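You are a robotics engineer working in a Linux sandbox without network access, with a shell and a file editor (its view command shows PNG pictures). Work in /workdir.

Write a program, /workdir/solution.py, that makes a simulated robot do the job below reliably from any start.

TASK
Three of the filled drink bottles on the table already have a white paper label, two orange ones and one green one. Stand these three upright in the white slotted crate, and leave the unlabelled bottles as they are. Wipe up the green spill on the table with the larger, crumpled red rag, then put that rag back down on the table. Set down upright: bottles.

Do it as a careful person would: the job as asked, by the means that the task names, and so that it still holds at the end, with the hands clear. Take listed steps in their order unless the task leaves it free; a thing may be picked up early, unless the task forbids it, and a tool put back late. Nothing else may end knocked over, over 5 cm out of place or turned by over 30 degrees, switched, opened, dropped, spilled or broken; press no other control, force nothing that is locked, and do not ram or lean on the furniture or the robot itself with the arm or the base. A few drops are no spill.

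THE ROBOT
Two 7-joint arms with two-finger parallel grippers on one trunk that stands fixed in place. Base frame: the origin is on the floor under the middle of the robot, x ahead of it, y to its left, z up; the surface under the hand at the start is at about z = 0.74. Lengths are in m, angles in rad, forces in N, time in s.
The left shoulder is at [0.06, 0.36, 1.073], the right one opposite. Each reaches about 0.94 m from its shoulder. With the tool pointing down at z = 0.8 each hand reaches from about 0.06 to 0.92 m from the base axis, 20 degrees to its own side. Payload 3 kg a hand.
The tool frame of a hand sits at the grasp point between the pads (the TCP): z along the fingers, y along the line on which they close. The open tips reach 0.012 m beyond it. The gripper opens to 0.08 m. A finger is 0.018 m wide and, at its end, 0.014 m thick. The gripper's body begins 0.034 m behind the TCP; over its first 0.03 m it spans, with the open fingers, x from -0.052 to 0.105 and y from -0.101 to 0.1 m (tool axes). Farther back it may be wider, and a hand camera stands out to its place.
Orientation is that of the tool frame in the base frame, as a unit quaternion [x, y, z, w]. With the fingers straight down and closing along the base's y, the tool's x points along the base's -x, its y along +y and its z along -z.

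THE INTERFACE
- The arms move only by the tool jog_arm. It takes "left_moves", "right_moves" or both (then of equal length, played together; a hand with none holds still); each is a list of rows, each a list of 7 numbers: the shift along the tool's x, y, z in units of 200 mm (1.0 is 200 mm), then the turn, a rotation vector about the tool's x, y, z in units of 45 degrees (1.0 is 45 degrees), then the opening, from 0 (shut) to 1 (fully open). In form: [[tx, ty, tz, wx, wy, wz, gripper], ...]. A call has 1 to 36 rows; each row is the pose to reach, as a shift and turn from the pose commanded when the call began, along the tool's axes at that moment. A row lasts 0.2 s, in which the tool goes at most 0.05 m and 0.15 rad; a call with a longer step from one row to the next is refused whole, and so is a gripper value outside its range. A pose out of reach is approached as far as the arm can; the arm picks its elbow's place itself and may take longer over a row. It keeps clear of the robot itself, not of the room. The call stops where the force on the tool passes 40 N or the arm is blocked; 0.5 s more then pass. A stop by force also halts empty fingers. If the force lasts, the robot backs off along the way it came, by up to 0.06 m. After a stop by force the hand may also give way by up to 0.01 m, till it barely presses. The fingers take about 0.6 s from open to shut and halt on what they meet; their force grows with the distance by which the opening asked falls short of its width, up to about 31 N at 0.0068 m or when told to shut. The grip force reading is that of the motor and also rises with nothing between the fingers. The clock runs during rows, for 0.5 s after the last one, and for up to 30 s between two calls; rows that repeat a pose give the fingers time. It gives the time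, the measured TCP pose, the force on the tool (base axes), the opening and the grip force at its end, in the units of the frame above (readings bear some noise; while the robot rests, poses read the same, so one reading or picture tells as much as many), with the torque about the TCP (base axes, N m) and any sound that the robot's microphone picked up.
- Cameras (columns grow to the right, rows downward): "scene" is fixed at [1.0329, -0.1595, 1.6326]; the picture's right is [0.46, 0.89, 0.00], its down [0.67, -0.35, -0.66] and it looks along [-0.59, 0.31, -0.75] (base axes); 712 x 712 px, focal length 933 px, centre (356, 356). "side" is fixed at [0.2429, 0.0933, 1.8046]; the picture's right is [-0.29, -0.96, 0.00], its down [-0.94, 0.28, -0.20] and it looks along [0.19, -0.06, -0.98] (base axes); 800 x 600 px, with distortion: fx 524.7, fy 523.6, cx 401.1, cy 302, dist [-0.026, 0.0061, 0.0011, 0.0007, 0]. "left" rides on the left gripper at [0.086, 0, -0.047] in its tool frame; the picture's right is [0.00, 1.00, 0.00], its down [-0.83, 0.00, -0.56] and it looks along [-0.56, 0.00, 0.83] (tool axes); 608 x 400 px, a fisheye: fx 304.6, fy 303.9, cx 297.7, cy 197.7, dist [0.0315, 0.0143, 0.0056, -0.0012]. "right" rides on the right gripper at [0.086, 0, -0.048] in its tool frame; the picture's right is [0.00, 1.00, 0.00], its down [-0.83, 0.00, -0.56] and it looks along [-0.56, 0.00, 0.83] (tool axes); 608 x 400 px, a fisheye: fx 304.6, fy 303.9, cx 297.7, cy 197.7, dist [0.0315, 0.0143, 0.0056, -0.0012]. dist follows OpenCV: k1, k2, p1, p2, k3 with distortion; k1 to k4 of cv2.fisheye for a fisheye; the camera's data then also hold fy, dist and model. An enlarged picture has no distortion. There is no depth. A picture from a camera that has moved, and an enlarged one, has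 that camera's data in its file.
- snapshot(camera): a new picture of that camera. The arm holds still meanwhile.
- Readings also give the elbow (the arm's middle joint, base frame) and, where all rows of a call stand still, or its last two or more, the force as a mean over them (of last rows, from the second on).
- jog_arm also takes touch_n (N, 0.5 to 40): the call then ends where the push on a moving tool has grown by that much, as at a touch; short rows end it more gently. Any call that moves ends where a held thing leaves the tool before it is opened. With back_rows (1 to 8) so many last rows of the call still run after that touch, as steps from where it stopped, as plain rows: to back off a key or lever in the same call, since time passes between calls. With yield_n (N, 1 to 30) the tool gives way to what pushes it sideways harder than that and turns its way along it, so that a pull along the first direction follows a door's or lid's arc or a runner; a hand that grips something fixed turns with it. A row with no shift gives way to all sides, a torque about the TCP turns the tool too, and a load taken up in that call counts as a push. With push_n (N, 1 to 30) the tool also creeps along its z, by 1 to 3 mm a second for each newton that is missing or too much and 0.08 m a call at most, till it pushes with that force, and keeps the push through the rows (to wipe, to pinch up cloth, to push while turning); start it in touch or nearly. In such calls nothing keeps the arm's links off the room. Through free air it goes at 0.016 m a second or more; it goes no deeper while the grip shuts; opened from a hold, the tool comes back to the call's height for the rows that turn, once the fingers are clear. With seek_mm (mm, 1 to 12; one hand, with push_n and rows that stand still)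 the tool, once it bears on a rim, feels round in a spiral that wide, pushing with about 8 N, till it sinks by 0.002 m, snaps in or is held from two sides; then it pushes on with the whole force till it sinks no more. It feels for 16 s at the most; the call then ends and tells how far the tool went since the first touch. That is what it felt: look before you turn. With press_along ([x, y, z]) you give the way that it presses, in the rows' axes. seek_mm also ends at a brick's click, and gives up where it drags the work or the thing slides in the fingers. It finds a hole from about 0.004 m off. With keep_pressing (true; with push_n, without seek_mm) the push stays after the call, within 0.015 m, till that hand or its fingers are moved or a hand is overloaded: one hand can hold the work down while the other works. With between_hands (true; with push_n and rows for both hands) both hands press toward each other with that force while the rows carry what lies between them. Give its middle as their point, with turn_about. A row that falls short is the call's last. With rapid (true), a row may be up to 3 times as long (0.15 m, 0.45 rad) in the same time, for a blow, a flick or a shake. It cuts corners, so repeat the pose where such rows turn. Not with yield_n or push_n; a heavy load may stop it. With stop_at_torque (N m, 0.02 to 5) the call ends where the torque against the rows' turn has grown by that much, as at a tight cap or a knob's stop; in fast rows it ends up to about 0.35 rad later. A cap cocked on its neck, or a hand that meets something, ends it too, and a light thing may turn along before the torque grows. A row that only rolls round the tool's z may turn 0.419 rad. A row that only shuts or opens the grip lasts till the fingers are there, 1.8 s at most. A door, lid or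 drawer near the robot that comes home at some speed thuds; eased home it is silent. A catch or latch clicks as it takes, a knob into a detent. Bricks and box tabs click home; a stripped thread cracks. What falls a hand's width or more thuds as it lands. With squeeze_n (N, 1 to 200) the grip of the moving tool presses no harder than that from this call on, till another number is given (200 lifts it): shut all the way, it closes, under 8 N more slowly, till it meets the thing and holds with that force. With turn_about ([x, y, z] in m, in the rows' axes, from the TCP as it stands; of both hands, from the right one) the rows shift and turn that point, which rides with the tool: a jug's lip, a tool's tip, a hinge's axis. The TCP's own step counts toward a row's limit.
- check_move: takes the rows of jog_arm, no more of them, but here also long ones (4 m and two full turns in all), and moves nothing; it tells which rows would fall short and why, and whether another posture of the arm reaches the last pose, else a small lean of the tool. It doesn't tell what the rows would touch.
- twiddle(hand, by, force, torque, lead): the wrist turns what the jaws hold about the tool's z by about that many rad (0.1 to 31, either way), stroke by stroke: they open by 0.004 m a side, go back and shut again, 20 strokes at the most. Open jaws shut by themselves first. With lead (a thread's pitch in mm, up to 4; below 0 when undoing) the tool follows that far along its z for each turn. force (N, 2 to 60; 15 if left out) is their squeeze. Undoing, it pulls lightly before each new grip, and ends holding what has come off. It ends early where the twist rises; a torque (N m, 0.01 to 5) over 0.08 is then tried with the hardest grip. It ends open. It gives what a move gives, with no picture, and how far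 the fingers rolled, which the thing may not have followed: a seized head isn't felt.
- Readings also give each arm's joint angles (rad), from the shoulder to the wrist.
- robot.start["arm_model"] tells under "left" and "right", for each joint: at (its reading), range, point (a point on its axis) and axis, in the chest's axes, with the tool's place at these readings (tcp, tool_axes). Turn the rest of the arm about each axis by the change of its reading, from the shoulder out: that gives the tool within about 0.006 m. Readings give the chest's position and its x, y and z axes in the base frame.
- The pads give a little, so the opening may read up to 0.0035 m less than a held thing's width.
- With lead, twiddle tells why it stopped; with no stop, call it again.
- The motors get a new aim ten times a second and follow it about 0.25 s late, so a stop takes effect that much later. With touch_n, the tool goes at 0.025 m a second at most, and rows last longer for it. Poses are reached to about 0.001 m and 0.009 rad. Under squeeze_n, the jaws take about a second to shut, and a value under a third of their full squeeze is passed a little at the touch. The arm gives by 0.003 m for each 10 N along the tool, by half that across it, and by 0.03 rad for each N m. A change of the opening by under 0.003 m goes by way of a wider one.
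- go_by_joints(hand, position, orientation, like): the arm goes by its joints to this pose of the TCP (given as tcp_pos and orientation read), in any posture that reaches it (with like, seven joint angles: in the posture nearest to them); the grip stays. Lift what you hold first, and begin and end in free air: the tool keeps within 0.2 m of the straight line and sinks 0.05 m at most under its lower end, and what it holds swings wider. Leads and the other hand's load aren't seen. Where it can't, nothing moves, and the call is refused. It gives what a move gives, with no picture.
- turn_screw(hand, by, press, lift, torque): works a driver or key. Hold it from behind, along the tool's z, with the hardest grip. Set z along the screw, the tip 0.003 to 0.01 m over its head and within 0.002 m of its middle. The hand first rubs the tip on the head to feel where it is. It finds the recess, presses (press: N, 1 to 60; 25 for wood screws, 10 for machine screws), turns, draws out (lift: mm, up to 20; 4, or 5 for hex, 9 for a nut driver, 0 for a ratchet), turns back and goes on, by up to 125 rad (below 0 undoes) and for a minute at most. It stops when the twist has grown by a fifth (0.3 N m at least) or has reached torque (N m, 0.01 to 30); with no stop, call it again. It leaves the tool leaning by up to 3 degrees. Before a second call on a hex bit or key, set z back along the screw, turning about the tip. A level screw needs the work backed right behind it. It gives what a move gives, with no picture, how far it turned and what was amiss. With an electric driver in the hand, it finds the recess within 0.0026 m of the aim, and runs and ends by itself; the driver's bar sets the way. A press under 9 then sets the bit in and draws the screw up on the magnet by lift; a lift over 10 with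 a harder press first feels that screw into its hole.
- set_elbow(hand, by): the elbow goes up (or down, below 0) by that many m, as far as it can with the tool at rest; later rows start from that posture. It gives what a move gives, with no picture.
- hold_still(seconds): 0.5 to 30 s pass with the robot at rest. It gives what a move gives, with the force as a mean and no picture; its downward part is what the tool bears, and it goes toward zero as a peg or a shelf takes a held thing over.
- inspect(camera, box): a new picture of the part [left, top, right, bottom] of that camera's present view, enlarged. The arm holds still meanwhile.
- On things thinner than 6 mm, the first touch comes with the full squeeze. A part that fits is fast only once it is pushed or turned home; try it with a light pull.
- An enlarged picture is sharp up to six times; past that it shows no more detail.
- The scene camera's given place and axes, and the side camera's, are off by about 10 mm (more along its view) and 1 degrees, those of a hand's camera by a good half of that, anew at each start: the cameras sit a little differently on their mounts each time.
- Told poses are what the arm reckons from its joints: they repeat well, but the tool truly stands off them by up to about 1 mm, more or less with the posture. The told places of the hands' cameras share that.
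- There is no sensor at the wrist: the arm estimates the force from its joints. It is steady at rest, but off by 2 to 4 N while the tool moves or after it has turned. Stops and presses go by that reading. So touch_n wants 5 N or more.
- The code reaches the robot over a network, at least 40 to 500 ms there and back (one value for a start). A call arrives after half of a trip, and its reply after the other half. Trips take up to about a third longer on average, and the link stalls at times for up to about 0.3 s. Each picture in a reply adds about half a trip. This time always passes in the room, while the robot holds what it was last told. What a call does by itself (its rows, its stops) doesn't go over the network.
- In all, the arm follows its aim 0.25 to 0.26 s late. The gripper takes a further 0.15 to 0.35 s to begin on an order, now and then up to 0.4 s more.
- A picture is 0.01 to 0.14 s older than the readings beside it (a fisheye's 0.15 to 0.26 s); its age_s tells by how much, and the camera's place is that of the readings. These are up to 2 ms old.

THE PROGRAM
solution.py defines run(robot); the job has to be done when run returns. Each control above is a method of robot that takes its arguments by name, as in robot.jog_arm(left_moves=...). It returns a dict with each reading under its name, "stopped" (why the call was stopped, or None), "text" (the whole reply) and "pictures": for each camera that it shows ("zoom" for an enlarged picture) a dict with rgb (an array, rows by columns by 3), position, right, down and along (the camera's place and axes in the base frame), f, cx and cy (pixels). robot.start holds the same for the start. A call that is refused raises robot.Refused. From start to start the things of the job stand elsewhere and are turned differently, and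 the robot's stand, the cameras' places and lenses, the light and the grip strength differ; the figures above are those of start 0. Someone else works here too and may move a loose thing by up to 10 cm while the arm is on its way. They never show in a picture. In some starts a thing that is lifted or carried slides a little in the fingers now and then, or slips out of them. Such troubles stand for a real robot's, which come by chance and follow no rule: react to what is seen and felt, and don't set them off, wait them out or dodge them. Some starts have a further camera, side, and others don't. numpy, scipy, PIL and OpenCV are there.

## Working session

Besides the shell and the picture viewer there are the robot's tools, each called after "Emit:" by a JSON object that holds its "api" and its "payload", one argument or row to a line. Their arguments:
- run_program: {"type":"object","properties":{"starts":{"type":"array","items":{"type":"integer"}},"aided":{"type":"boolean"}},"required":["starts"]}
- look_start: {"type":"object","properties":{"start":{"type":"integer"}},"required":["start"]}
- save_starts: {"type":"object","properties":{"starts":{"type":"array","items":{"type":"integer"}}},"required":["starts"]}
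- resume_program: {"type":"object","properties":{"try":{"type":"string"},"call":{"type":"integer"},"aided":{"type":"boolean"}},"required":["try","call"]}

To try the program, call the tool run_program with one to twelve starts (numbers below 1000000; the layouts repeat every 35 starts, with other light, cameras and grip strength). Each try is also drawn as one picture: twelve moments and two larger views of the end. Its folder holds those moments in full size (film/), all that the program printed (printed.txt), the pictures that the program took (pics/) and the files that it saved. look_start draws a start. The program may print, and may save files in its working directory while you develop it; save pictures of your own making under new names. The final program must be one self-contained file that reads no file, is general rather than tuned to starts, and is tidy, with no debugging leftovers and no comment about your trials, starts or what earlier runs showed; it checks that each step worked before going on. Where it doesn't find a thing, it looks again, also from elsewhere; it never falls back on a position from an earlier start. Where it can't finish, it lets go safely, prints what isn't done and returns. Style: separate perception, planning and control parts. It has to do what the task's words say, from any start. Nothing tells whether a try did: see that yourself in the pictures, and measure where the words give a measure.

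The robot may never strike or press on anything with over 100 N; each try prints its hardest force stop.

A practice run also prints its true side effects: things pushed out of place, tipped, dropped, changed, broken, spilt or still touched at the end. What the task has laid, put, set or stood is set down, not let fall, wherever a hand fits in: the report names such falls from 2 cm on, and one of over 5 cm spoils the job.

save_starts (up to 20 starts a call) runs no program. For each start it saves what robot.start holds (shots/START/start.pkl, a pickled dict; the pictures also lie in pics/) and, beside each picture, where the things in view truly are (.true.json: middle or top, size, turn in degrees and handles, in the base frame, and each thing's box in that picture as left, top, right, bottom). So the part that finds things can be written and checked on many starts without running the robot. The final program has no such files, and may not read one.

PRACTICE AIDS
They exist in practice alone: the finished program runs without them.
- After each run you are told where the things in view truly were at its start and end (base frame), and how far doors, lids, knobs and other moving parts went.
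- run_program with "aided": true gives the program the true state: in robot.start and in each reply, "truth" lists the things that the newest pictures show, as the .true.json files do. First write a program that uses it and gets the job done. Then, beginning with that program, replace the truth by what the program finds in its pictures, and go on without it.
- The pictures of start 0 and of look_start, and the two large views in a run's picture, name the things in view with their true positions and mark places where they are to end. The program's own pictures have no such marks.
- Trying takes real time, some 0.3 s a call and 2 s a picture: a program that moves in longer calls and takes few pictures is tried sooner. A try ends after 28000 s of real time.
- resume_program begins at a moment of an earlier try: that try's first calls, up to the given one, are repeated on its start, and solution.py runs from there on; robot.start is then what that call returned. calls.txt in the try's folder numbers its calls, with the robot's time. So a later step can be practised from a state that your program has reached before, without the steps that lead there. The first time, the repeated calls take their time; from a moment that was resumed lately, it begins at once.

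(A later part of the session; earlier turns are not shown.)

View /workdir/out/m1.png

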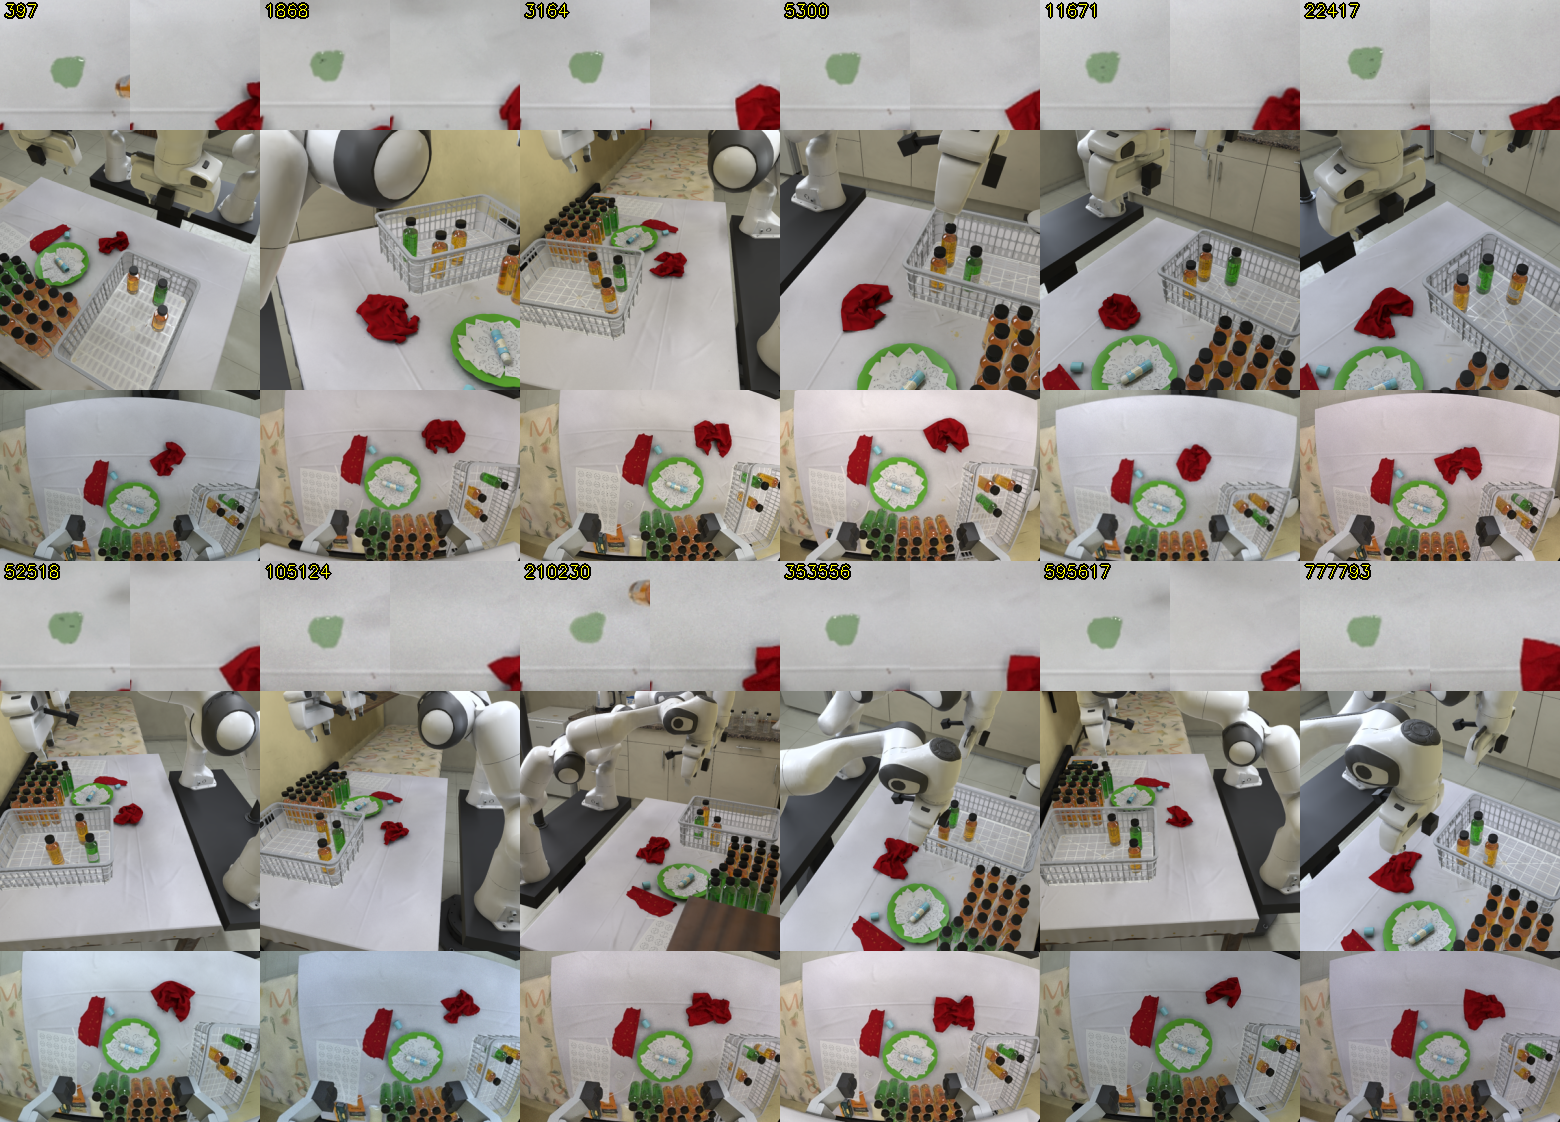

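Emit:
{"api": "run_program", "payload": {
  "starts": [479,2160,3771,7797,15568,31109,62225,124456,248917,497803,875034]
}}

```text
start 479: the program ran to its end; ended at 195 s after 103 calls; force stops 0; side effects: none; picture: runs/021_start479/film.png
truly, at the start (base frame, m): labelled bottle middle [0.443, 0.116, 0.817], turned -139.0 degrees; white crate top [0.816, 0.221, 0.745], turned -90.0 degrees; labelled bottle middle [0.31, 0.159, 0.817], turned -89.0 degrees; labelled bottle middle [0.745, -0.024, 0.817], turned 170.0 degrees; large rag middle [0.578, -0.01, 0.751], its own corners [[0.538, 0.087, 0.74], [0.595, -0.105, 0.74], [0.647, -0.085, 0.74], [0.592, 0.089, 0.74]], 43% lying open; white work table top [0.687, -0.084, 0.74], turned -90.0 degrees; bottle cap middle [0.443, 0.116, 0.888], turned -139.0 degrees; bottle cap middle [0.31, 0.159, 0.888], turned -89.0 degrees; glue cap middle [0.561, -0.271, 0.753], turned -57.0 degrees; paper label middle [0.626, -0.175, 0.75], its own corners [[0.605, -0.192, 0.756], [0.61, -0.153, 0.756], [0.648, -0.157, 0.746], [0.643, -0.197, 0.745]], 100% lying open; paper label middle [0.64, -0.152, 0.751], its own corners [[0.616, -0.141, 0.761], [0.652, -0.126, 0.752], [0.666, -0.163, 0.746], [0.628, -0.177, 0.749]], 100% lying open; paper label middle [0.642, -0.142, 0.751], its own corners [[0.657, -0.165, 0.745], [0.665, -0.126, 0.748], [0.628, -0.12, 0.762], [0.618, -0.157, 0.753]], 100% lying open; paper label middle [0.637, -0.206, 0.748], its own corners [[0.616, -0.188, 0.753], [0.62, -0.228, 0.753], [0.659, -0.224, 0.746], [0.654, -0.184, 0.743]], 100% lying open; paper label middle [0.645, -0.219, 0.748], its own corners [[0.621, -0.204, 0.751], [0.631, -0.243, 0.753], [0.669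, -0.233, 0.746], [0.659, -0.194, 0.745]], 100% lying open; paper label middle [0.654, -0.193, 0.745], its own corners [[0.666, -0.219, 0.744], [0.629, -0.205, 0.75], [0.643, -0.168, 0.746], [0.68, -0.182, 0.743]], 100% lying open; paper label middle [0.653, -0.232, 0.749], its own corners [[0.665, -0.207, 0.746], [0.628, -0.219, 0.752], [0.642, -0.256, 0.757], [0.678, -0.245, 0.746]], 100% lying open
truly, at the end (base frame, m): labelled bottle middle [0.67, 0.186, 0.822], turned -138.0 degrees; white crate top [0.816, 0.221, 0.745], turned -90.0 degrees; labelled bottle middle [0.671, 0.303, 0.822], turned -85.0 degrees; labelled bottle middle [0.765, 0.146, 0.822], turned 168.0 degrees; large rag middle [0.505, 0.006, 0.752], its own corners [[0.482, 0.022, 0.74], [0.467, -0.098, 0.74], [0.567, -0.053, 0.74], [0.577, 0.023, 0.743]], 31% lying open; white work table top [0.687, -0.084, 0.74], turned -90.0 degrees; bottle cap middle [0.67, 0.186, 0.893], turned -138.0 degrees; bottle cap middle [0.765, 0.146, 0.893], turned 168.0 degrees; bottle cap middle [0.671, 0.303, 0.893], turned -85.0 degrees; bottle cap middle [0.837, -0.266, 0.888], turned 98.0 degrees; bottle cap middle [0.86, -0.219, 0.888], turned 159.0 degrees; bottle cap middle [0.877, -0.169, 0.888], turned -17.0 degrees; bottle cap middle [0.873, -0.118, 0.888], turned -51.0 degrees; bottle cap middle [0.849, -0.316, 0.888], turned -54.0 degrees; bottle cap middle [0.879, -0.055, 0.888], turned 80.0 degrees; bottle cap middle [0.916, -0.235, 0.888], turned -129.0 degrees
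The job is done.

start 2160: the program ran to its end; ended at 199 s after 108 calls; force stops 0; side effects: none; picture: runs/021_start2160/film.png
truly, at the start (base frame, m): labelled bottle middle [0.249, 0.029, 0.817], turned -91.0 degrees; white crate top [0.766, 0.221, 0.745], turned -90.0 degrees; labelled bottle middle [0.417, 0.33, 0.817], turned -23.0 degrees; labelled bottle middle [0.671, 0.005, 0.817], turned 107.0 degrees; large rag middle [0.528, -0.01, 0.751], its own corners [[0.488, 0.087, 0.74], [0.545, -0.105, 0.74], [0.597, -0.085, 0.74], [0.542, 0.089, 0.74]], 43% lying open; white work table top [0.637, -0.084, 0.74], turned -90.0 degrees; bottle cap middle [0.671, 0.005, 0.888], turned 107.0 degrees; bottle cap middle [0.417, 0.33, 0.888], turned -23.0 degrees; paper label middle [0.592, -0.142, 0.751], its own corners [[0.607, -0.165, 0.745], [0.615, -0.126, 0.748], [0.578, -0.12, 0.762], [0.568, -0.157, 0.753]], 100% lying open; paper label middle [0.59, -0.152, 0.751], its own corners [[0.566, -0.141, 0.761], [0.602, -0.126, 0.752], [0.616, -0.163, 0.746], [0.578, -0.177, 0.749]], 100% lying open; paper label middle [0.576, -0.175, 0.75], its own corners [[0.555, -0.192, 0.756], [0.56, -0.153, 0.756], [0.598, -0.157, 0.746], [0.593, -0.197, 0.745]], 100% lying open; paper label middle [0.631, -0.115, 0.75], its own corners [[0.658, -0.107, 0.75], [0.623, -0.089, 0.759], [0.604, -0.123, 0.751], [0.639, -0.141, 0.743]], 100% lying open; paper label middle [0.615, -0.163, 0.745], its own corners [[0.625, -0.189, 0.744], [0.641, -0.152, 0.744], [0.604, -0.137, 0.749], [0.589, -0.174, 0.748]], 100% lying open; paper label middle [0.635, -0.125, 0.749], its own corners [[0.655, -0.106, 0.751], [0.654, -0.145, 0.744], [0.614, -0.144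, 0.746], [0.616, -0.105, 0.754]], 100% lying open; paper label middle [0.587, -0.206, 0.748], its own corners [[0.566, -0.188, 0.753], [0.57, -0.228, 0.753], [0.609, -0.224, 0.746], [0.604, -0.184, 0.743]], 100% lying open; paper label middle [0.617, -0.169, 0.746], its own corners [[0.595, -0.187, 0.746], [0.635, -0.191, 0.744], [0.639, -0.151, 0.745], [0.599, -0.148, 0.749]], 100% lying open
truly, at the end (base frame, m): labelled bottle middle [0.719, 0.264, 0.822], turned -84.0 degrees; white crate top [0.766, 0.221, 0.745], turned -90.0 degrees; labelled bottle middle [0.625, 0.303, 0.822], turned -25.0 degrees; labelled bottle middle [0.672, 0.148, 0.822], turned 103.0 degrees; large rag middle [0.465, -0.005, 0.755], its own corners [[0.443, 0.042, 0.74], [0.395, -0.091, 0.743], [0.513, -0.042, 0.741], [0.468, 0.017, 0.742]], 36% lying open; white work table top [0.637, -0.084, 0.74], turned -90.0 degrees; bottle cap middle [0.672, 0.148, 0.893], turned 103.0 degrees; bottle cap middle [0.719, 0.264, 0.893], turned -84.0 degrees; bottle cap middle [0.81, -0.219, 0.888], turned 159.0 degrees; bottle cap middle [0.787, -0.266, 0.888], turned 98.0 degrees; bottle cap middle [0.827, -0.169, 0.888], turned -17.0 degrees; bottle cap middle [0.625, 0.303, 0.893], turned -25.0 degrees; bottle cap middle [0.823, -0.118, 0.888], turned -51.0 degrees; bottle cap middle [0.799, -0.316, 0.888], turned -54.0 degrees; bottle cap middle [0.866, -0.235, 0.888], turned -129.0 degrees; bottle cap middle [0.878, -0.174, 0.888], turned -129.0 degrees
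The job is done.

start 3771: the program ran to its end; ended at 210 s after 113 calls; force stops 0; side effects: none; picture: runs/021_start3771/film.png
truly, at the start (base frame, m): labelled bottle middle [0.418, -0.048, 0.817], turned -93.0 degrees; white crate top [0.866, 0.171, 0.745], turned -90.0 degrees; labelled bottle middle [0.367, 0.129, 0.817], turned 66.0 degrees; labelled bottle middle [0.811, -0.054, 0.817], turned 42.0 degrees; large rag middle [0.628, -0.06, 0.751], its own corners [[0.588, 0.037, 0.74], [0.645, -0.155, 0.74], [0.697, -0.135, 0.74], [0.642, 0.039, 0.74]], 43% lying open; white work table top [0.737, -0.134, 0.74], turned -90.0 degrees; bottle cap middle [0.811, -0.054, 0.888], turned 42.0 degrees; bottle cap middle [0.367, 0.129, 0.888], turned 66.0 degrees; paper label middle [0.676, -0.225, 0.75], its own corners [[0.655, -0.242, 0.756], [0.66, -0.203, 0.756], [0.698, -0.207, 0.746], [0.693, -0.247, 0.745]], 100% lying open; glue cap middle [0.611, -0.321, 0.753], turned -57.0 degrees; bottle cap middle [0.887, -0.316, 0.888], turned 98.0 degrees; paper label middle [0.69, -0.202, 0.751], its own corners [[0.666, -0.191, 0.761], [0.702, -0.176, 0.752], [0.716, -0.213, 0.746], [0.678, -0.227, 0.749]], 100% lying open; paper label middle [0.687, -0.256, 0.748], its own corners [[0.666, -0.238, 0.753], [0.67, -0.278, 0.753], [0.709, -0.274, 0.746], [0.704, -0.234, 0.743]], 100% lying open; paper label middle [0.692, -0.192, 0.751], its own corners [[0.707, -0.215, 0.745], [0.715, -0.176, 0.748], [0.678, -0.17, 0.762], [0.668, -0.207, 0.753]], 100% lying open; paper label middle [0.695, -0.269, 0.748], its own corners [[0.671, -0.254, 0.751], [0.681, -0.293, 0.753], [0.719, -0.283, 0.746], [0.709, -0.244, 0.745]], 100% lying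 open; paper label middle [0.703, -0.282, 0.749], its own corners [[0.715, -0.257, 0.746], [0.678, -0.269, 0.752], [0.692, -0.306, 0.757], [0.728, -0.295, 0.746]], 100% lying open
truly, at the end (base frame, m): labelled bottle middle [0.724, 0.21, 0.822], turned -86.0 degrees; white crate top [0.866, 0.171, 0.745], turned -90.0 degrees; labelled bottle middle [0.82, 0.17, 0.822], turned -90.0 degrees; labelled bottle middle [0.724, 0.095, 0.822], turned 39.0 degrees; large rag middle [0.547, -0.068, 0.753], its own corners [[0.525, -0.05, 0.74], [0.55, -0.166, 0.743], [0.625, -0.121, 0.742], [0.573, 0.028, 0.74]], 43% lying open; white work table top [0.737, -0.134, 0.74], turned -90.0 degrees; bottle cap middle [0.724, 0.21, 0.893], turned -86.0 degrees; bottle cap middle [0.724, 0.095, 0.893], turned 39.0 degrees; bottle cap middle [0.82, 0.17, 0.893], turned -90.0 degrees; bottle cap middle [0.923, -0.168, 0.888], turned -51.0 degrees; bottle cap middle [0.91, -0.269, 0.888], turned 159.0 degrees; bottle cap middle [0.927, -0.219, 0.888], turned -17.0 degrees; bottle cap middle [0.887, -0.316, 0.888], turned 98.0 degrees; bottle cap middle [0.929, -0.105, 0.888], turned 80.0 degrees; bottle cap middle [0.919, -0.051, 0.888], turned 25.0 degrees; bottle cap middle [0.899, -0.366, 0.888], turned -54.0 degrees
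The job is done.

start 7797: the program ran to its end; ended at 228 s after 116 calls; force stops 0; side effects: none; picture: runs/021_start7797/film.png
truly, at the start (base frame, m): labelled bottle middle [0.39, 0.126, 0.817], turned -137.0 degrees; white crate top [0.866, 0.121, 0.745], turned -90.0 degrees; labelled bottle middle [0.508, 0.001, 0.817], turned 60.0 degrees; labelled bottle middle [0.78, -0.12, 0.817], turned 152.0 degrees; large rag middle [0.628, -0.11, 0.751], its own corners [[0.588, -0.013, 0.74], [0.645, -0.205, 0.74], [0.697, -0.185, 0.74], [0.642, -0.011, 0.74]], 43% lying open; white work table top [0.737, -0.184, 0.74], turned -90.0 degrees; glue cap middle [0.611, -0.371, 0.753], turned -57.0 degrees; bottle cap middle [0.39, 0.126, 0.888], turned -137.0 degrees; bottle cap middle [0.508, 0.001, 0.888], turned 60.0 degrees; small rag middle [0.655, -0.443, 0.742], its own corners [[0.552, -0.447, 0.74], [0.574, -0.443, 0.743], [0.739, -0.487, 0.744], [0.72, -0.515, 0.74]], 69% lying open; paper label middle [0.687, -0.306, 0.748], its own corners [[0.666, -0.288, 0.753], [0.67, -0.328, 0.753], [0.709, -0.324, 0.746], [0.704, -0.284, 0.743]], 100% lying open; paper label middle [0.695, -0.319, 0.748], its own corners [[0.671, -0.304, 0.751], [0.681, -0.343, 0.753], [0.719, -0.333, 0.746], [0.709, -0.294, 0.745]], 100% lying open; paper label middle [0.703, -0.332, 0.749], its own corners [[0.715, -0.307, 0.746], [0.678, -0.319, 0.752], [0.692, -0.356, 0.757], [0.728, -0.345, 0.746]], 100% lying open; paper label middle [0.706, -0.338, 0.748], its own corners [[0.733, -0.344, 0.744], [0.712, -0.31, 0.743], [0.679, -0.331, 0.751], [0.701, -0.365, 0.753]], 100% lying open; paper label middle [0.676, -0.275, 0.75], its own corners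 [[0.655, -0.292, 0.756], [0.66, -0.253, 0.756], [0.698, -0.257, 0.746], [0.693, -0.297, 0.745]], 100% lying open; paper label middle [0.704, -0.293, 0.745], its own corners [[0.716, -0.319, 0.744], [0.679, -0.305, 0.75], [0.693, -0.268, 0.746], [0.73, -0.282, 0.743]], 100% lying open
truly, at the end (base frame, m): labelled bottle middle [0.819, 0.199, 0.822], turned -143.0 degrees; white crate top [0.866, 0.121, 0.745], turned -90.0 degrees; labelled bottle middle [0.726, 0.162, 0.822], turned 67.0 degrees; labelled bottle middle [0.725, 0.046, 0.822], turned 165.0 degrees; large rag middle [0.566, -0.134, 0.754], its own corners [[0.543, -0.122, 0.74], [0.588, -0.189, 0.741], [0.63, -0.157, 0.742], [0.519, -0.106, 0.746]], 26% lying open; white work table top [0.737, -0.184, 0.74], turned -90.0 degrees; bottle cap middle [0.725, 0.162, 0.893], turned 67.0 degrees; bottle cap middle [0.819, 0.199, 0.893], turned -143.0 degrees; bottle cap middle [0.725, 0.046, 0.893], turned 165.0 degrees; bottle cap middle [0.923, -0.218, 0.888], turned -51.0 degrees; bottle cap middle [0.929, -0.155, 0.888], turned 80.0 degrees; bottle cap middle [0.919, -0.101, 0.888], turned 25.0 degrees; bottle cap middle [0.927, -0.269, 0.888], turned -17.0 degrees; bottle cap middle [0.91, -0.319, 0.888], turned 159.0 degrees; bottle cap middle [0.887, -0.366, 0.888], turned 98.0 degrees; bottle cap middle [0.977, -0.223, 0.888], turned 35.0 degrees
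The job is done.

start 15568: the program ran to its end; ended at 204 s after 105 calls; force stops 0; side effects: none; picture: runs/021_start15568/film.png
truly, at the start (base frame, m): labelled bottle middle [0.341, -0.003, 0.817], turned -105.0 degrees; white crate top [0.766, 0.171, 0.745], turned -90.0 degrees; labelled bottle middle [0.439, 0.155, 0.817], turned 76.0 degrees; labelled bottle middle [0.659, -0.066, 0.817], turned 67.0 degrees; large rag middle [0.528, -0.06, 0.751], its own corners [[0.488, 0.037, 0.74], [0.545, -0.155, 0.74], [0.597, -0.135, 0.74], [0.542, 0.039, 0.74]], 43% lying open; white work table top [0.637, -0.134, 0.74], turned -90.0 degrees; bottle cap middle [0.439, 0.155, 0.888], turned 76.0 degrees; slotted crate middle [0.766, 0.171, 0.812], turned -90.0 degrees; bottle cap middle [0.659, -0.066, 0.888], turned 67.0 degrees; bottle cap middle [0.341, -0.003, 0.888], turned -105.0 degrees; paper label middle [0.576, -0.225, 0.75], its own corners [[0.555, -0.242, 0.756], [0.56, -0.203, 0.756], [0.598, -0.207, 0.746], [0.593, -0.247, 0.745]], 100% lying open; glue cap middle [0.511, -0.321, 0.753], turned -57.0 degrees; paper label middle [0.59, -0.202, 0.751], its own corners [[0.566, -0.191, 0.761], [0.602, -0.176, 0.752], [0.616, -0.213, 0.746], [0.578, -0.227, 0.749]], 100% lying open; paper label middle [0.592, -0.192, 0.751], its own corners [[0.607, -0.215, 0.745], [0.615, -0.176, 0.748], [0.578, -0.17, 0.762], [0.568, -0.207, 0.753]], 100% lying open; paper label middle [0.587, -0.256, 0.748], its own corners [[0.566, -0.238, 0.753], [0.57, -0.278, 0.753], [0.609, -0.274, 0.746], [0.604, -0.234, 0.743]], 100% lying open; paper label middle [0.595, -0.269, 0.748], its own corners [[0.571, -0.254, 0.751], [0.581, -0.293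, 0.753], [0.619, -0.283, 0.746], [0.609, -0.244, 0.745]], 100% lying open
truly, at the end (base frame, m): labelled bottle middle [0.719, 0.21, 0.822], turned -110.0 degrees; white crate top [0.766, 0.171, 0.745], turned -90.0 degrees; labelled bottle middle [0.626, 0.21, 0.822], turned 74.0 degrees; labelled bottle middle [0.625, 0.095, 0.822], turned 65.0 degrees; large rag middle [0.47, -0.042, 0.757], its own corners [[0.443, -0.028, 0.74], [0.433, -0.127, 0.74], [0.492, -0.074, 0.74], [0.47, -0.025, 0.74]], 31% lying open; white work table top [0.637, -0.134, 0.74], turned -90.0 degrees; bottle cap middle [0.719, 0.21, 0.893], turned -110.0 degrees; bottle cap middle [0.626, 0.21, 0.893], turned 74.0 degrees; bottle cap middle [0.625, 0.095, 0.893], turned 65.0 degrees; bottle cap middle [0.823, -0.168, 0.888], turned -51.0 degrees; bottle cap middle [0.827, -0.219, 0.888], turned -17.0 degrees; bottle cap middle [0.81, -0.269, 0.888], turned 159.0 degrees; bottle cap middle [0.829, -0.105, 0.888], turned 80.0 degrees; bottle cap middle [0.787, -0.316, 0.888], turned 98.0 degrees; bottle cap middle [0.819, -0.051, 0.888], turned 25.0 degrees; bottle cap middle [0.877, -0.173, 0.888], turned 35.0 degrees
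truly, parts that move: twist knob turns from -360 (shut) to 720 (open) degrees: 0 at the start, 0 to 0 on the way, 0 at the end
The job is done.

start 31109: the program ran to its end; ended at 211 s after 107 calls; force stops 0; side effects: none; picture: runs/021_start31109/film.png
truly, at the start (base frame, m): labelled bottle middle [0.459, 0.025, 0.817], turned 3.0 degrees; white crate top [0.866, 0.221, 0.745], turned -90.0 degrees; labelled bottle middle [0.366, 0.321, 0.817], turned 51.0 degrees; labelled bottle middle [0.838, -0.025, 0.817], turned -131.0 degrees; large rag middle [0.628, -0.01, 0.751], its own corners [[0.588, 0.087, 0.74], [0.645, -0.105, 0.74], [0.697, -0.085, 0.74], [0.642, 0.089, 0.74]], 43% lying open; white work table top [0.737, -0.084, 0.74], turned -90.0 degrees; bottle cap middle [0.366, 0.321, 0.888], turned 51.0 degrees; bottle cap middle [0.459, 0.025, 0.888], turned 3.0 degrees; glue cap middle [0.611, -0.271, 0.753], turned -57.0 degrees; slotted crate middle [0.866, 0.221, 0.812], turned -90.0 degrees; paper label middle [0.676, -0.175, 0.75], its own corners [[0.655, -0.192, 0.756], [0.66, -0.153, 0.756], [0.698, -0.157, 0.746], [0.693, -0.197, 0.745]], 100% lying open; paper label middle [0.69, -0.152, 0.751], its own corners [[0.666, -0.141, 0.761], [0.702, -0.126, 0.752], [0.716, -0.163, 0.746], [0.678, -0.177, 0.749]], 100% lying open; paper label middle [0.692, -0.142, 0.751], its own corners [[0.707, -0.165, 0.745], [0.715, -0.126, 0.748], [0.678, -0.12, 0.762], [0.668, -0.157, 0.753]], 100% lying open; paper label middle [0.687, -0.206, 0.748], its own corners [[0.666, -0.188, 0.753], [0.67, -0.228, 0.753], [0.709, -0.224, 0.746], [0.704, -0.184, 0.743]], 100% lying open; paper label middle [0.695, -0.219,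 0.748], its own corners [[0.671, -0.204, 0.751], [0.681, -0.243, 0.753], [0.719, -0.233, 0.746], [0.709, -0.194, 0.745]], 100% lying open; paper label middle [0.704, -0.193, 0.745], its own corners [[0.716, -0.219, 0.744], [0.679, -0.205, 0.75], [0.693, -0.168, 0.746], [0.73, -0.182, 0.743]], 100% lying open
truly, at the end (base frame, m): labelled bottle middle [0.728, 0.263, 0.822], turned 5.0 degrees; white crate top [0.866, 0.221, 0.745], turned -90.0 degrees; labelled bottle middle [0.821, 0.183, 0.822], turned -105.0 degrees; labelled bottle middle [0.728, 0.147, 0.822], turned -116.0 degrees; large rag middle [0.542, -0.03, 0.754], its own corners [[0.513, 0.006, 0.74], [0.528, -0.138, 0.74], [0.612, -0.021, 0.74], [0.576, -0.008, 0.745]], 35% lying open; white work table top [0.737, -0.084, 0.74], turned -90.0 degrees; bottle cap middle [0.728, 0.147, 0.893], turned -116.0 degrees; bottle cap middle [0.728, 0.263, 0.893], turned 5.0 degrees; bottle cap middle [0.821, 0.183, 0.893], turned -105.0 degrees; bottle cap middle [0.887, -0.266, 0.888], turned 98.0 degrees; bottle cap middle [0.91, -0.219, 0.888], turned 159.0 degrees; bottle cap middle [0.927, -0.169, 0.888], turned -17.0 degrees; bottle cap middle [0.923, -0.118, 0.888], turned -51.0 degrees; bottle cap middle [0.899, -0.316, 0.888], turned -54.0 degrees; bottle cap middle [0.929, -0.055, 0.888], turned 80.0 degrees; bottle cap middle [0.966, -0.235, 0.888], turned -129.0 degrees
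The job is done.

start 62225: the program ran to its end; ended at 204 s after 113 calls; force stops 0; side effects: none; picture: runs/021_start62225/film.png
truly, at the start (base frame, m): labelled bottle middle [0.439, -0.065, 0.817], turned 131.0 degrees; white crate top [0.866, 0.222, 0.745], turned -90.0 degrees; labelled bottle middle [0.549, 0.389, 0.817], turned -169.0 degrees; labelled bottle middle [0.762, 0.017, 0.817], turned 85.0 degrees; large rag middle [0.628, -0.01, 0.751], its own corners [[0.588, 0.087, 0.74], [0.645, -0.105, 0.74], [0.697, -0.085, 0.74], [0.642, 0.089, 0.74]], 43% lying open; white work table top [0.738, -0.083, 0.74], turned -90.0 degrees; bottle cap middle [0.549, 0.389, 0.888], turned -169.0 degrees; bottle cap middle [0.762, 0.017, 0.888], turned 86.0 degrees; paper label middle [0.676, -0.175, 0.75], its own corners [[0.655, -0.192, 0.756], [0.66, -0.152, 0.756], [0.698, -0.157, 0.746], [0.693, -0.197, 0.745]], 100% lying open; paper label middle [0.69, -0.151, 0.751], its own corners [[0.666, -0.141, 0.761], [0.702, -0.126, 0.752], [0.716, -0.162, 0.746], [0.678, -0.177, 0.749]], 100% lying open; paper label middle [0.692, -0.141, 0.751], its own corners [[0.707, -0.165, 0.745], [0.715, -0.126, 0.748], [0.678, -0.119, 0.762], [0.668, -0.157, 0.753]], 100% lying open; bottle cap middle [0.439, -0.065, 0.888], turned 131.0 degrees; paper label middle [0.687, -0.206, 0.748], its own corners [[0.666, -0.188, 0.753], [0.67, -0.228, 0.753], [0.709, -0.223, 0.746], [0.704, -0.184, 0.743]], 100% lying open; paper label middle [0.695, -0.218, 0.748], its own corners [[0.671, -0.204, 0.751], [0.681, -0.242, 0.753], [0.719, -0.233, 0.746], [0.709, -0.194, 0.745]], 100% lying open; paper label middle [0.704, -0.193, 0.745], its own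 corners [[0.716, -0.219, 0.744], [0.679, -0.205, 0.75], [0.693, -0.167, 0.746], [0.73, -0.182, 0.743]], 100% lying open; paper label middle [0.715, -0.163, 0.745], its own corners [[0.725, -0.189, 0.744], [0.741, -0.152, 0.744], [0.704, -0.137, 0.749], [0.689, -0.174, 0.748]], 100% lying open
truly, at the end (base frame, m): labelled bottle middle [0.817, 0.262, 0.822], turned 142.0 degrees; white crate top [0.866, 0.221, 0.745], turned -90.0 degrees; labelled bottle middle [0.724, 0.3, 0.822], turned -163.0 degrees; labelled bottle middle [0.771, 0.146, 0.822], turned 79.0 degrees; large rag middle [0.54, -0.028, 0.755], its own corners [[0.571, -0.011, 0.74], [0.524, -0.115, 0.74], [0.605, -0.107, 0.74], [0.573, 0.031, 0.742]], 29% lying open; white work table top [0.738, -0.083, 0.74], turned -90.0 degrees; bottle cap middle [0.771, 0.146, 0.893], turned 79.0 degrees; bottle cap middle [0.724, 0.3, 0.893], turned -163.0 degrees; bottle cap middle [0.817, 0.262, 0.893], turned 142.0 degrees; bottle cap middle [0.887, -0.266, 0.888], turned 98.0 degrees; bottle cap middle [0.91, -0.219, 0.888], turned 159.0 degrees; bottle cap middle [0.927, -0.169, 0.888], turned -17.0 degrees; bottle cap middle [0.923, -0.118, 0.888], turned -51.0 degrees; bottle cap middle [0.899, -0.316, 0.888], turned -54.0 degrees; bottle cap middle [0.929, -0.055, 0.888], turned 80.0 degrees; bottle cap middle [0.966, -0.235, 0.888], turned -129.0 degrees
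truly, parts that move: twist knob turns from -360 (shut) to 720 (open) degrees: 0 at the start, 0 to 0 on the way, 0 at the end
The job is done.

start 124456: the program ran to its end; ended at 213 s after 106 calls; force stops 0; side effects: none; picture: runs/021_start124456/film.png
truly, at the start (base frame, m): labelled bottle middle [0.524, 0.124, 0.817], turned -84.0 degrees; white crate top [0.816, 0.171, 0.745], turned -90.0 degrees; labelled bottle middle [0.392, 0.234, 0.817], turned 166.0 degrees; labelled bottle middle [0.79, -0.051, 0.817], turned 19.0 degrees; large rag middle [0.578, -0.06, 0.751], its own corners [[0.538, 0.037, 0.74], [0.595, -0.155, 0.74], [0.647, -0.135, 0.74], [0.592, 0.039, 0.74]], 43% lying open; white work table top [0.687, -0.134, 0.74], turned -90.0 degrees; bottle cap middle [0.392, 0.234, 0.888], turned 166.0 degrees; bottle cap middle [0.524, 0.124, 0.888], turned -84.0 degrees; glue cap middle [0.561, -0.321, 0.753], turned -57.0 degrees; paper label middle [0.626, -0.225, 0.75], its own corners [[0.605, -0.242, 0.756], [0.61, -0.203, 0.756], [0.648, -0.207, 0.746], [0.643, -0.247, 0.745]], 100% lying open; paper label middle [0.64, -0.202, 0.751], its own corners [[0.616, -0.191, 0.761], [0.652, -0.176, 0.752], [0.666, -0.213, 0.746], [0.628, -0.227, 0.749]], 100% lying open; paper label middle [0.637, -0.256, 0.748], its own corners [[0.616, -0.238, 0.753], [0.62, -0.278, 0.753], [0.659, -0.274, 0.746], [0.654, -0.234, 0.743]], 100% lying open; paper label middle [0.642, -0.192, 0.751], its own corners [[0.657, -0.215, 0.745], [0.665, -0.176, 0.748], [0.628, -0.17, 0.762], [0.618, -0.207, 0.753]], 100% lying open; paper label middle [0.645, -0.269, 0.748], its own corners [[0.621, -0.254, 0.751], [0.631, -0.293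, 0.753], [0.669, -0.283, 0.746], [0.659, -0.244, 0.745]], 100% lying open; paper label middle [0.654, -0.243, 0.745], its own corners [[0.666, -0.269, 0.744], [0.629, -0.255, 0.75], [0.643, -0.218, 0.746], [0.68, -0.232, 0.743]], 100% lying open; paper label middle [0.653, -0.282, 0.749], its own corners [[0.665, -0.257, 0.746], [0.628, -0.269, 0.752], [0.642, -0.306, 0.757], [0.678, -0.295, 0.746]], 100% lying open
truly, at the end (base frame, m): labelled bottle middle [0.671, 0.214, 0.822], turned -85.0 degrees; white crate top [0.816, 0.171, 0.745], turned -90.0 degrees; labelled bottle middle [0.765, 0.139, 0.822], turned 169.0 degrees; labelled bottle middle [0.671, 0.099, 0.822], turned 18.0 degrees; large rag middle [0.513, -0.057, 0.755], its own corners [[0.468, -0.038, 0.74], [0.486, -0.131, 0.741], [0.557, -0.095, 0.741], [0.524, -0.053, 0.742]], 35% lying open; white work table top [0.687, -0.134, 0.74], turned -90.0 degrees; bottle cap middle [0.671, 0.214, 0.893], turned -85.0 degrees; bottle cap middle [0.765, 0.139, 0.893], turned 169.0 degrees; bottle cap middle [0.671, 0.099, 0.893], turned 18.0 degrees; bottle cap middle [0.873, -0.168, 0.888], turned -51.0 degrees; bottle cap middle [0.877, -0.219, 0.888], turned -17.0 degrees; bottle cap middle [0.86, -0.269, 0.888], turned 159.0 degrees; bottle cap middle [0.837, -0.316, 0.888], turned 98.0 degrees; bottle cap middle [0.879, -0.105, 0.888], turned 80.0 degrees; bottle cap middle [0.869, -0.051, 0.888], turned 25.0 degrees; bottle cap middle [0.927, -0.173, 0.888], turned 35.0 degrees
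The job is done.

start 248917: the program ran to its end; ended at 184 s after 102 calls; force stops 0; side effects: none; picture: runs/021_start248917/film.png
truly, at the start (base frame, m): labelled bottle middle [0.39, -0.087, 0.817], turned -32.0 degrees; white crate top [0.766, 0.171, 0.745], turned -90.0 degrees; labelled bottle middle [0.326, 0.191, 0.817], turned 37.0 degrees; labelled bottle middle [0.666, -0.077, 0.817], turned -99.0 degrees; large rag middle [0.528, -0.06, 0.751], its own corners [[0.488, 0.037, 0.74], [0.545, -0.155, 0.74], [0.597, -0.135, 0.74], [0.542, 0.039, 0.74]], 43% lying open; white work table top [0.637, -0.134, 0.74], turned -90.0 degrees; bottle cap middle [0.787, -0.316, 0.888], turned 98.0 degrees; bottle cap middle [0.666, -0.077, 0.888], turned -99.0 degrees; bottle cap middle [0.81, -0.269, 0.888], turned 159.0 degrees; bottle cap middle [0.799, -0.366, 0.888], turned -54.0 degrees; bottle cap middle [0.827, -0.219, 0.888], turned -17.0 degrees; bottle cap middle [0.823, -0.168, 0.888], turned -51.0 degrees; slotted crate middle [0.766, 0.171, 0.812], turned -90.0 degrees; glue tip middle [0.654, -0.255, 0.756], slid to 0.0 (shut -0.005, open 0.01); glue stick middle [0.657, -0.247, 0.756], turned -18.0 degrees; paper label middle [0.603, -0.282, 0.749], its own corners [[0.615, -0.257, 0.746], [0.578, -0.269, 0.752], [0.592, -0.306, 0.757], [0.628, -0.295, 0.746]], 100% lying open
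truly, at the end (base frame, m): labelled bottle middle [0.623, 0.213, 0.822], turned -39.0 degrees; white crate top [0.766, 0.171, 0.745], turned -90.0 degrees; labelled bottle middle [0.717, 0.134, 0.822], turned 80.0 degrees; labelled bottle middle [0.624, 0.098, 0.822], turned -99.0 degrees; large rag middle [0.448, -0.039, 0.754], its own corners [[0.428, 0.015, 0.74], [0.471, -0.128, 0.74], [0.477, -0.11, 0.74], [0.464, -0.018, 0.74]], 29% lying open; white work table top [0.637, -0.134, 0.74], turned -90.0 degrees; bottle cap middle [0.716, 0.134, 0.893], turned 80.0 degrees; bottle cap middle [0.623, 0.213, 0.893], turned -39.0 degrees; bottle cap middle [0.624, 0.098, 0.893], turned -99.0 degrees; bottle cap middle [0.823, -0.168, 0.888], turned -51.0 degrees; bottle cap middle [0.827, -0.219, 0.888], turned -17.0 degrees; bottle cap middle [0.81, -0.269, 0.888], turned 159.0 degrees; bottle cap middle [0.829, -0.105, 0.888], turned 80.0 degrees; bottle cap middle [0.787, -0.316, 0.888], turned 98.0 degrees; bottle cap middle [0.819, -0.051, 0.888], turned 25.0 degrees; bottle cap middle [0.877, -0.173, 0.888], turned 35.0 degrees
truly, parts that move: glue tip slides from -5 (shut) to 10 (open) mm: 0 at the start, 0 to 0 on the way, 0 at the end; twist knob turns from -360 (shut) to 720 (open) degrees: 0 at the start, 0 to 0 on the way, 0 at the end
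The job is done.

start 497803: the program ran to its end; ended at 206 s after 109 calls; force stops 0; side effects: none; picture: runs/021_start497803/film.png
truly, at the start (base frame, m): labelled bottle middle [0.341, 0.077, 0.817], turned -79.0 degrees; white crate top [0.816, 0.071, 0.745], turned -90.0 degrees; labelled bottle middle [0.519, 0.062, 0.817], turned -15.0 degrees; labelled bottle middle [0.715, -0.168, 0.817], turned 136.0 degrees; large rag middle [0.578, -0.16, 0.751], its own corners [[0.538, -0.063, 0.74], [0.595, -0.255, 0.74], [0.647, -0.235, 0.74], [0.592, -0.061, 0.74]], 43% lying open; white work table top [0.687, -0.234, 0.74], turned -90.0 degrees; bottle cap middle [0.519, 0.062, 0.888], turned -15.0 degrees; bottle cap middle [0.341, 0.077, 0.888], turned -79.0 degrees; bottle cap middle [0.715, -0.168, 0.888], turned 136.0 degrees; paper label middle [0.626, -0.325, 0.75], its own corners [[0.605, -0.342, 0.756], [0.61, -0.303, 0.756], [0.648, -0.307, 0.746], [0.643, -0.347, 0.745]], 100% lying open; paper label middle [0.64, -0.302, 0.751], its own corners [[0.616, -0.291, 0.761], [0.652, -0.276, 0.752], [0.665, -0.313, 0.746], [0.628, -0.327, 0.749]], 100% lying open; paper label middle [0.642, -0.292, 0.751], its own corners [[0.657, -0.315, 0.745], [0.665, -0.276, 0.748], [0.628, -0.27, 0.762], [0.618, -0.307, 0.753]], 100% lying open; glue cap middle [0.561, -0.421, 0.753], turned -57.0 degrees; paper label middle [0.637, -0.356, 0.748], its own corners [[0.616, -0.338, 0.753], [0.62, -0.378, 0.753], [0.659, -0.374, 0.746], [0.654, -0.334, 0.743]], 100% lying open; paper label middle [0.645, -0.369, 0.748], its own corners [[0.621, -0.354, 0.751], [0.631, -0.393, 0.753], [0.669, -0.383, 0.746], [0.659, -0.344, 0.745]],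 100% lying open; paper label middle [0.654, -0.343, 0.745], its own corners [[0.666, -0.369, 0.744], [0.629, -0.355, 0.75], [0.643, -0.318, 0.746], [0.68, -0.332, 0.743]], 100% lying open
truly, at the end (base frame, m): labelled bottle middle [0.772, 0.033, 0.822], turned -88.0 degrees; white crate top [0.816, 0.071, 0.745], turned -90.0 degrees; labelled bottle middle [0.678, 0.109, 0.822], turned -19.0 degrees; labelled bottle middle [0.678, -0.006, 0.822], turned 134.0 degrees; large rag middle [0.512, -0.163, 0.754], its own corners [[0.483, -0.172, 0.742], [0.53, -0.25, 0.74], [0.561, -0.181, 0.74], [0.531, -0.146, 0.74]], 34% lying open; white work table top [0.687, -0.234, 0.74], turned -90.0 degrees; bottle cap middle [0.678, 0.109, 0.893], turned -19.0 degrees; bottle cap middle [0.772, 0.033, 0.893], turned -88.0 degrees; bottle cap middle [0.678, -0.006, 0.893], turned 134.0 degrees; bottle cap middle [0.869, -0.151, 0.888], turned 25.0 degrees; bottle cap middle [0.879, -0.205, 0.888], turned 80.0 degrees; bottle cap middle [0.873, -0.268, 0.888], turned -51.0 degrees; bottle cap middle [0.877, -0.319, 0.888], turned -17.0 degrees; bottle cap middle [0.922, -0.135, 0.888], turned -102.0 degrees; bottle cap middle [0.932, -0.203, 0.888], turned 51.0 degrees; bottle cap middle [0.927, -0.273, 0.888], turned 35.0 degrees
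The job is done.

start 875034: the program ran to its end; ended at 218 s after 108 calls; force stops 0; side effects: none; picture: runs/021_start875034/film.png
truly, at the start (base frame, m): labelled bottle middle [0.27, 0.053, 0.817], turned -142.0 degrees; white crate top [0.766, 0.221, 0.745], turned -90.0 degrees; labelled bottle middle [0.358, 0.225, 0.817], turned 113.0 degrees; labelled bottle middle [0.7, 0.0, 0.817], turned 109.0 degrees; large rag middle [0.528, -0.01, 0.751], its own corners [[0.488, 0.087, 0.74], [0.545, -0.105, 0.74], [0.597, -0.085, 0.74], [0.542, 0.089, 0.74]], 43% lying open; white work table top [0.637, -0.084, 0.74], turned -90.0 degrees; bottle cap middle [0.358, 0.225, 0.888], turned 113.0 degrees; bottle cap middle [0.787, -0.266, 0.888], turned 98.0 degrees; bottle cap middle [0.81, -0.219, 0.888], turned 159.0 degrees; bottle cap middle [0.799, -0.316, 0.888], turned -54.0 degrees; bottle cap middle [0.827, -0.169, 0.888], turned -17.0 degrees; bottle cap middle [0.849, -0.294, 0.888], turned -151.0 degrees; bottle cap middle [0.823, -0.118, 0.888], turned -51.0 degrees; bottle cap middle [0.866, -0.235, 0.888], turned -129.0 degrees; drink bottle middle [0.787, -0.266, 0.817], turned 98.0 degrees; glue tip middle [0.654, -0.205, 0.756], slid to 0.0 (shut -0.005, open 0.01)
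truly, at the end (base frame, m): labelled bottle middle [0.62, 0.143, 0.822], turned -137.0 degrees; white crate top [0.766, 0.221, 0.745], turned -90.0 degrees; labelled bottle middle [0.621, 0.259, 0.822], turned 112.0 degrees; labelled bottle middle [0.713, 0.143, 0.822], turned 105.0 degrees; large rag middle [0.47, -0.023, 0.754], its own corners [[0.452, -0.004, 0.748], [0.432, -0.125, 0.741], [0.505, -0.103, 0.74], [0.516, 0.009, 0.74]], 33% lying open; white work table top [0.637, -0.084, 0.74], turned -90.0 degrees; bottle cap middle [0.713, 0.143, 0.893], turned 105.0 degrees; bottle cap middle [0.62, 0.143, 0.893], turned -137.0 degrees; bottle cap middle [0.621, 0.259, 0.893], turned 112.0 degrees; bottle cap middle [0.81, -0.219, 0.888], turned 159.0 degrees; bottle cap middle [0.787, -0.266, 0.888], turned 98.0 degrees; bottle cap middle [0.827, -0.169, 0.888], turned -17.0 degrees; bottle cap middle [0.823, -0.118, 0.888], turned -51.0 degrees; bottle cap middle [0.799, -0.316, 0.888], turned -54.0 degrees; bottle cap middle [0.866, -0.235, 0.888], turned -129.0 degrees; bottle cap middle [0.878, -0.174, 0.888], turned -129.0 degrees
truly, parts that move: glue tip slides from -5 (shut) to 10 (open) mm: 0 at the start, 0 to 0 on the way, 0 at the end
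The job is done.
```

```bash
cd /workdir; python dev/sp3.py 021; for r in 019_start315 020_start397 021_start875034; do cmp solution.py runs/$r/solution.py && echo same; done; grep -n '#' solution.py | cut -c1-130; grep -ciE 'thud|fell|slip' runs/019_*/calls.txt runs/02[01]_*/calls.txt | grep -v ':0'
```

```text
479 green cm2 39.3 -> 0.00 | The job is done.
2160 green cm2 39.0 -> 0.00 | The job is done.
3771 green cm2 37.8 -> 0.00 | The job is done.
7797 green cm2 37.6 -> 0.00 | The job is done.
15568 green cm2 38.9 -> 0.00 | The job is done.
31109 green cm2 37.9 -> 0.00 | The job is done.
62225 green cm2 36.0 -> 0.00 | The job is done.
124456 green cm2 38.4 -> 0.00 | The job is done.
248917 green cm2 39.6 -> 0.00 | The job is done.
497803 green cm2 38.1 -> 0.00 | The job is done.
875034 green cm2 38.8 -> 0.00 | The job is done.
same
same
same
22:# Sizes of the things of the job (m); the crate's rim and floor as half lengths and widths.
34:# The part of the room that is searched: least and most x, least and most y (m).
37:# The robot (m); the camera and the pads in the tool frame.
84:# ======================================================================================
85:# PERCEPTION
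86:# ======================================================================================
313:# A bottle's wall is judged in sectors: a label spans LABEL_SECTORS, and a few in a row prove it.
783:# ======================================================================================
784:# PLANNING
785:# ======================================================================================
787:# Heights of the TCP (m).
799:# Poses of the left hand from which the cameras see the table; the right hand mirrors them.
828:# The hand's outline in the tool frame: gripper, camera and wrist, then with the fingers.
1097:# ======================================================================================
1098:# CONTROL
1099:# ======================================================================================
1277:        self.held = None        # the hand that holds something, and the pose for putting it back
1278:        self.last_way = None    # the middle of the way of the bottle that was last taken
1279:        self.rag_home = None    # where the rag lay when it was first taken
1359:    # The bottles
1461:    # The rag and the spill
```

View /workdir/out/m1.png

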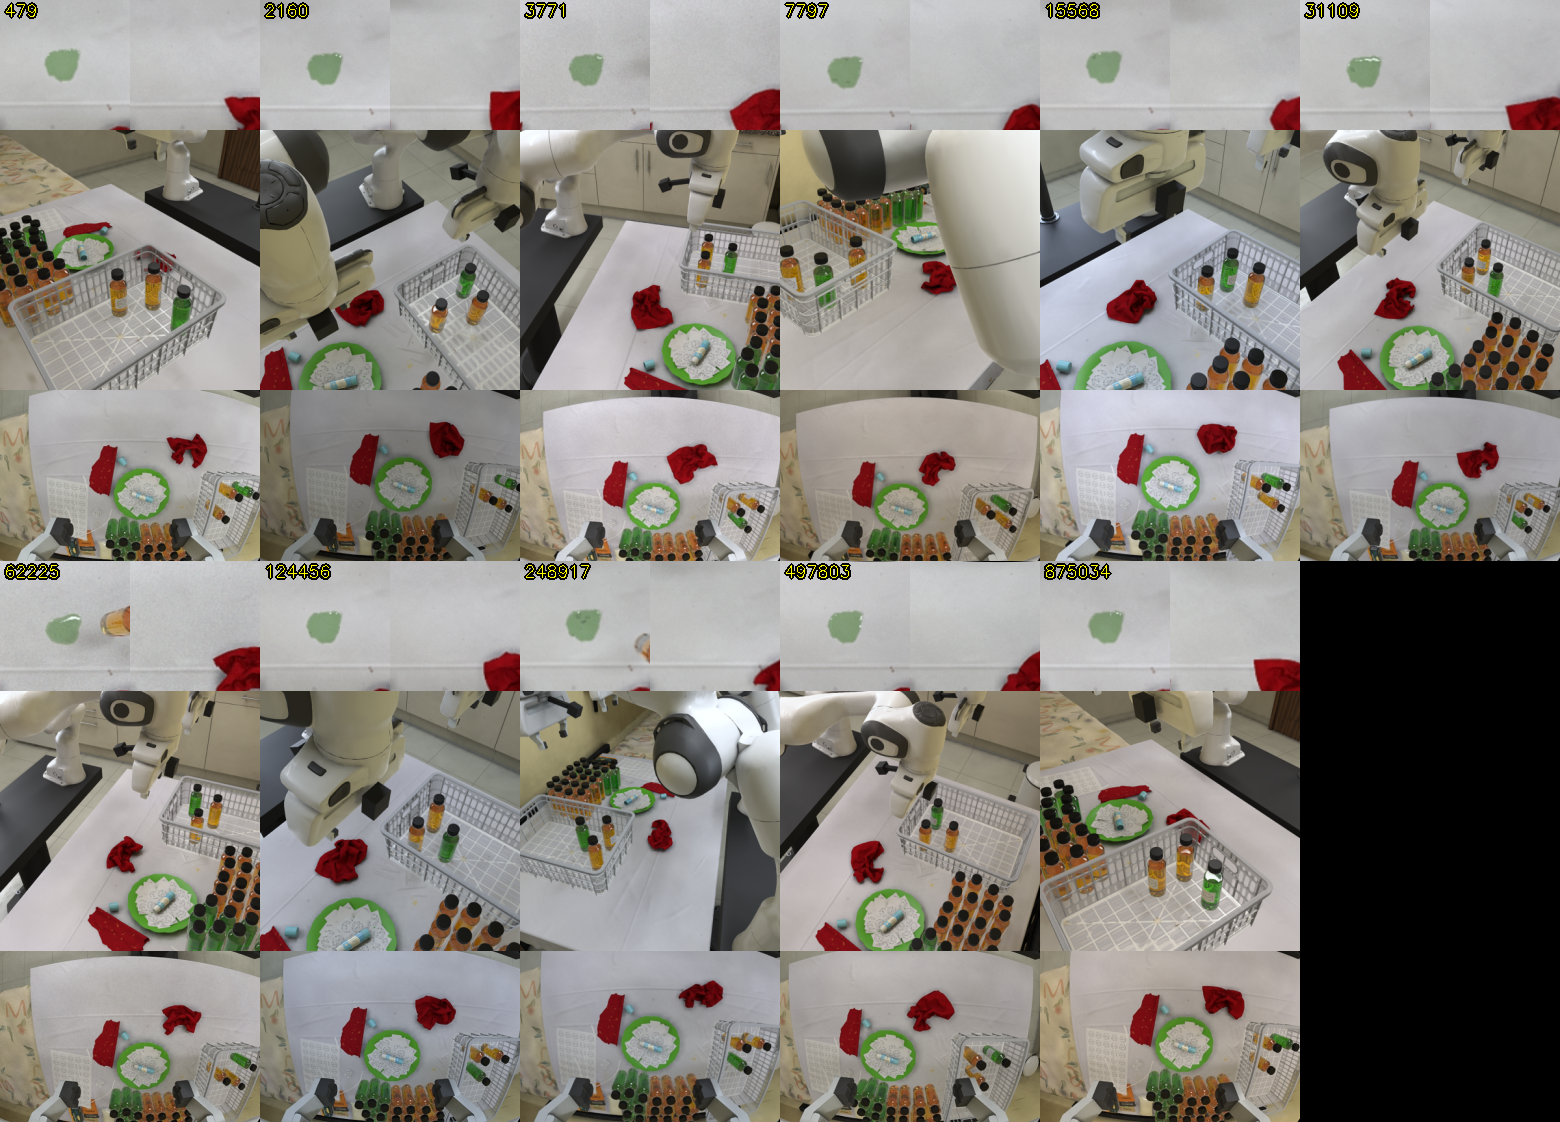

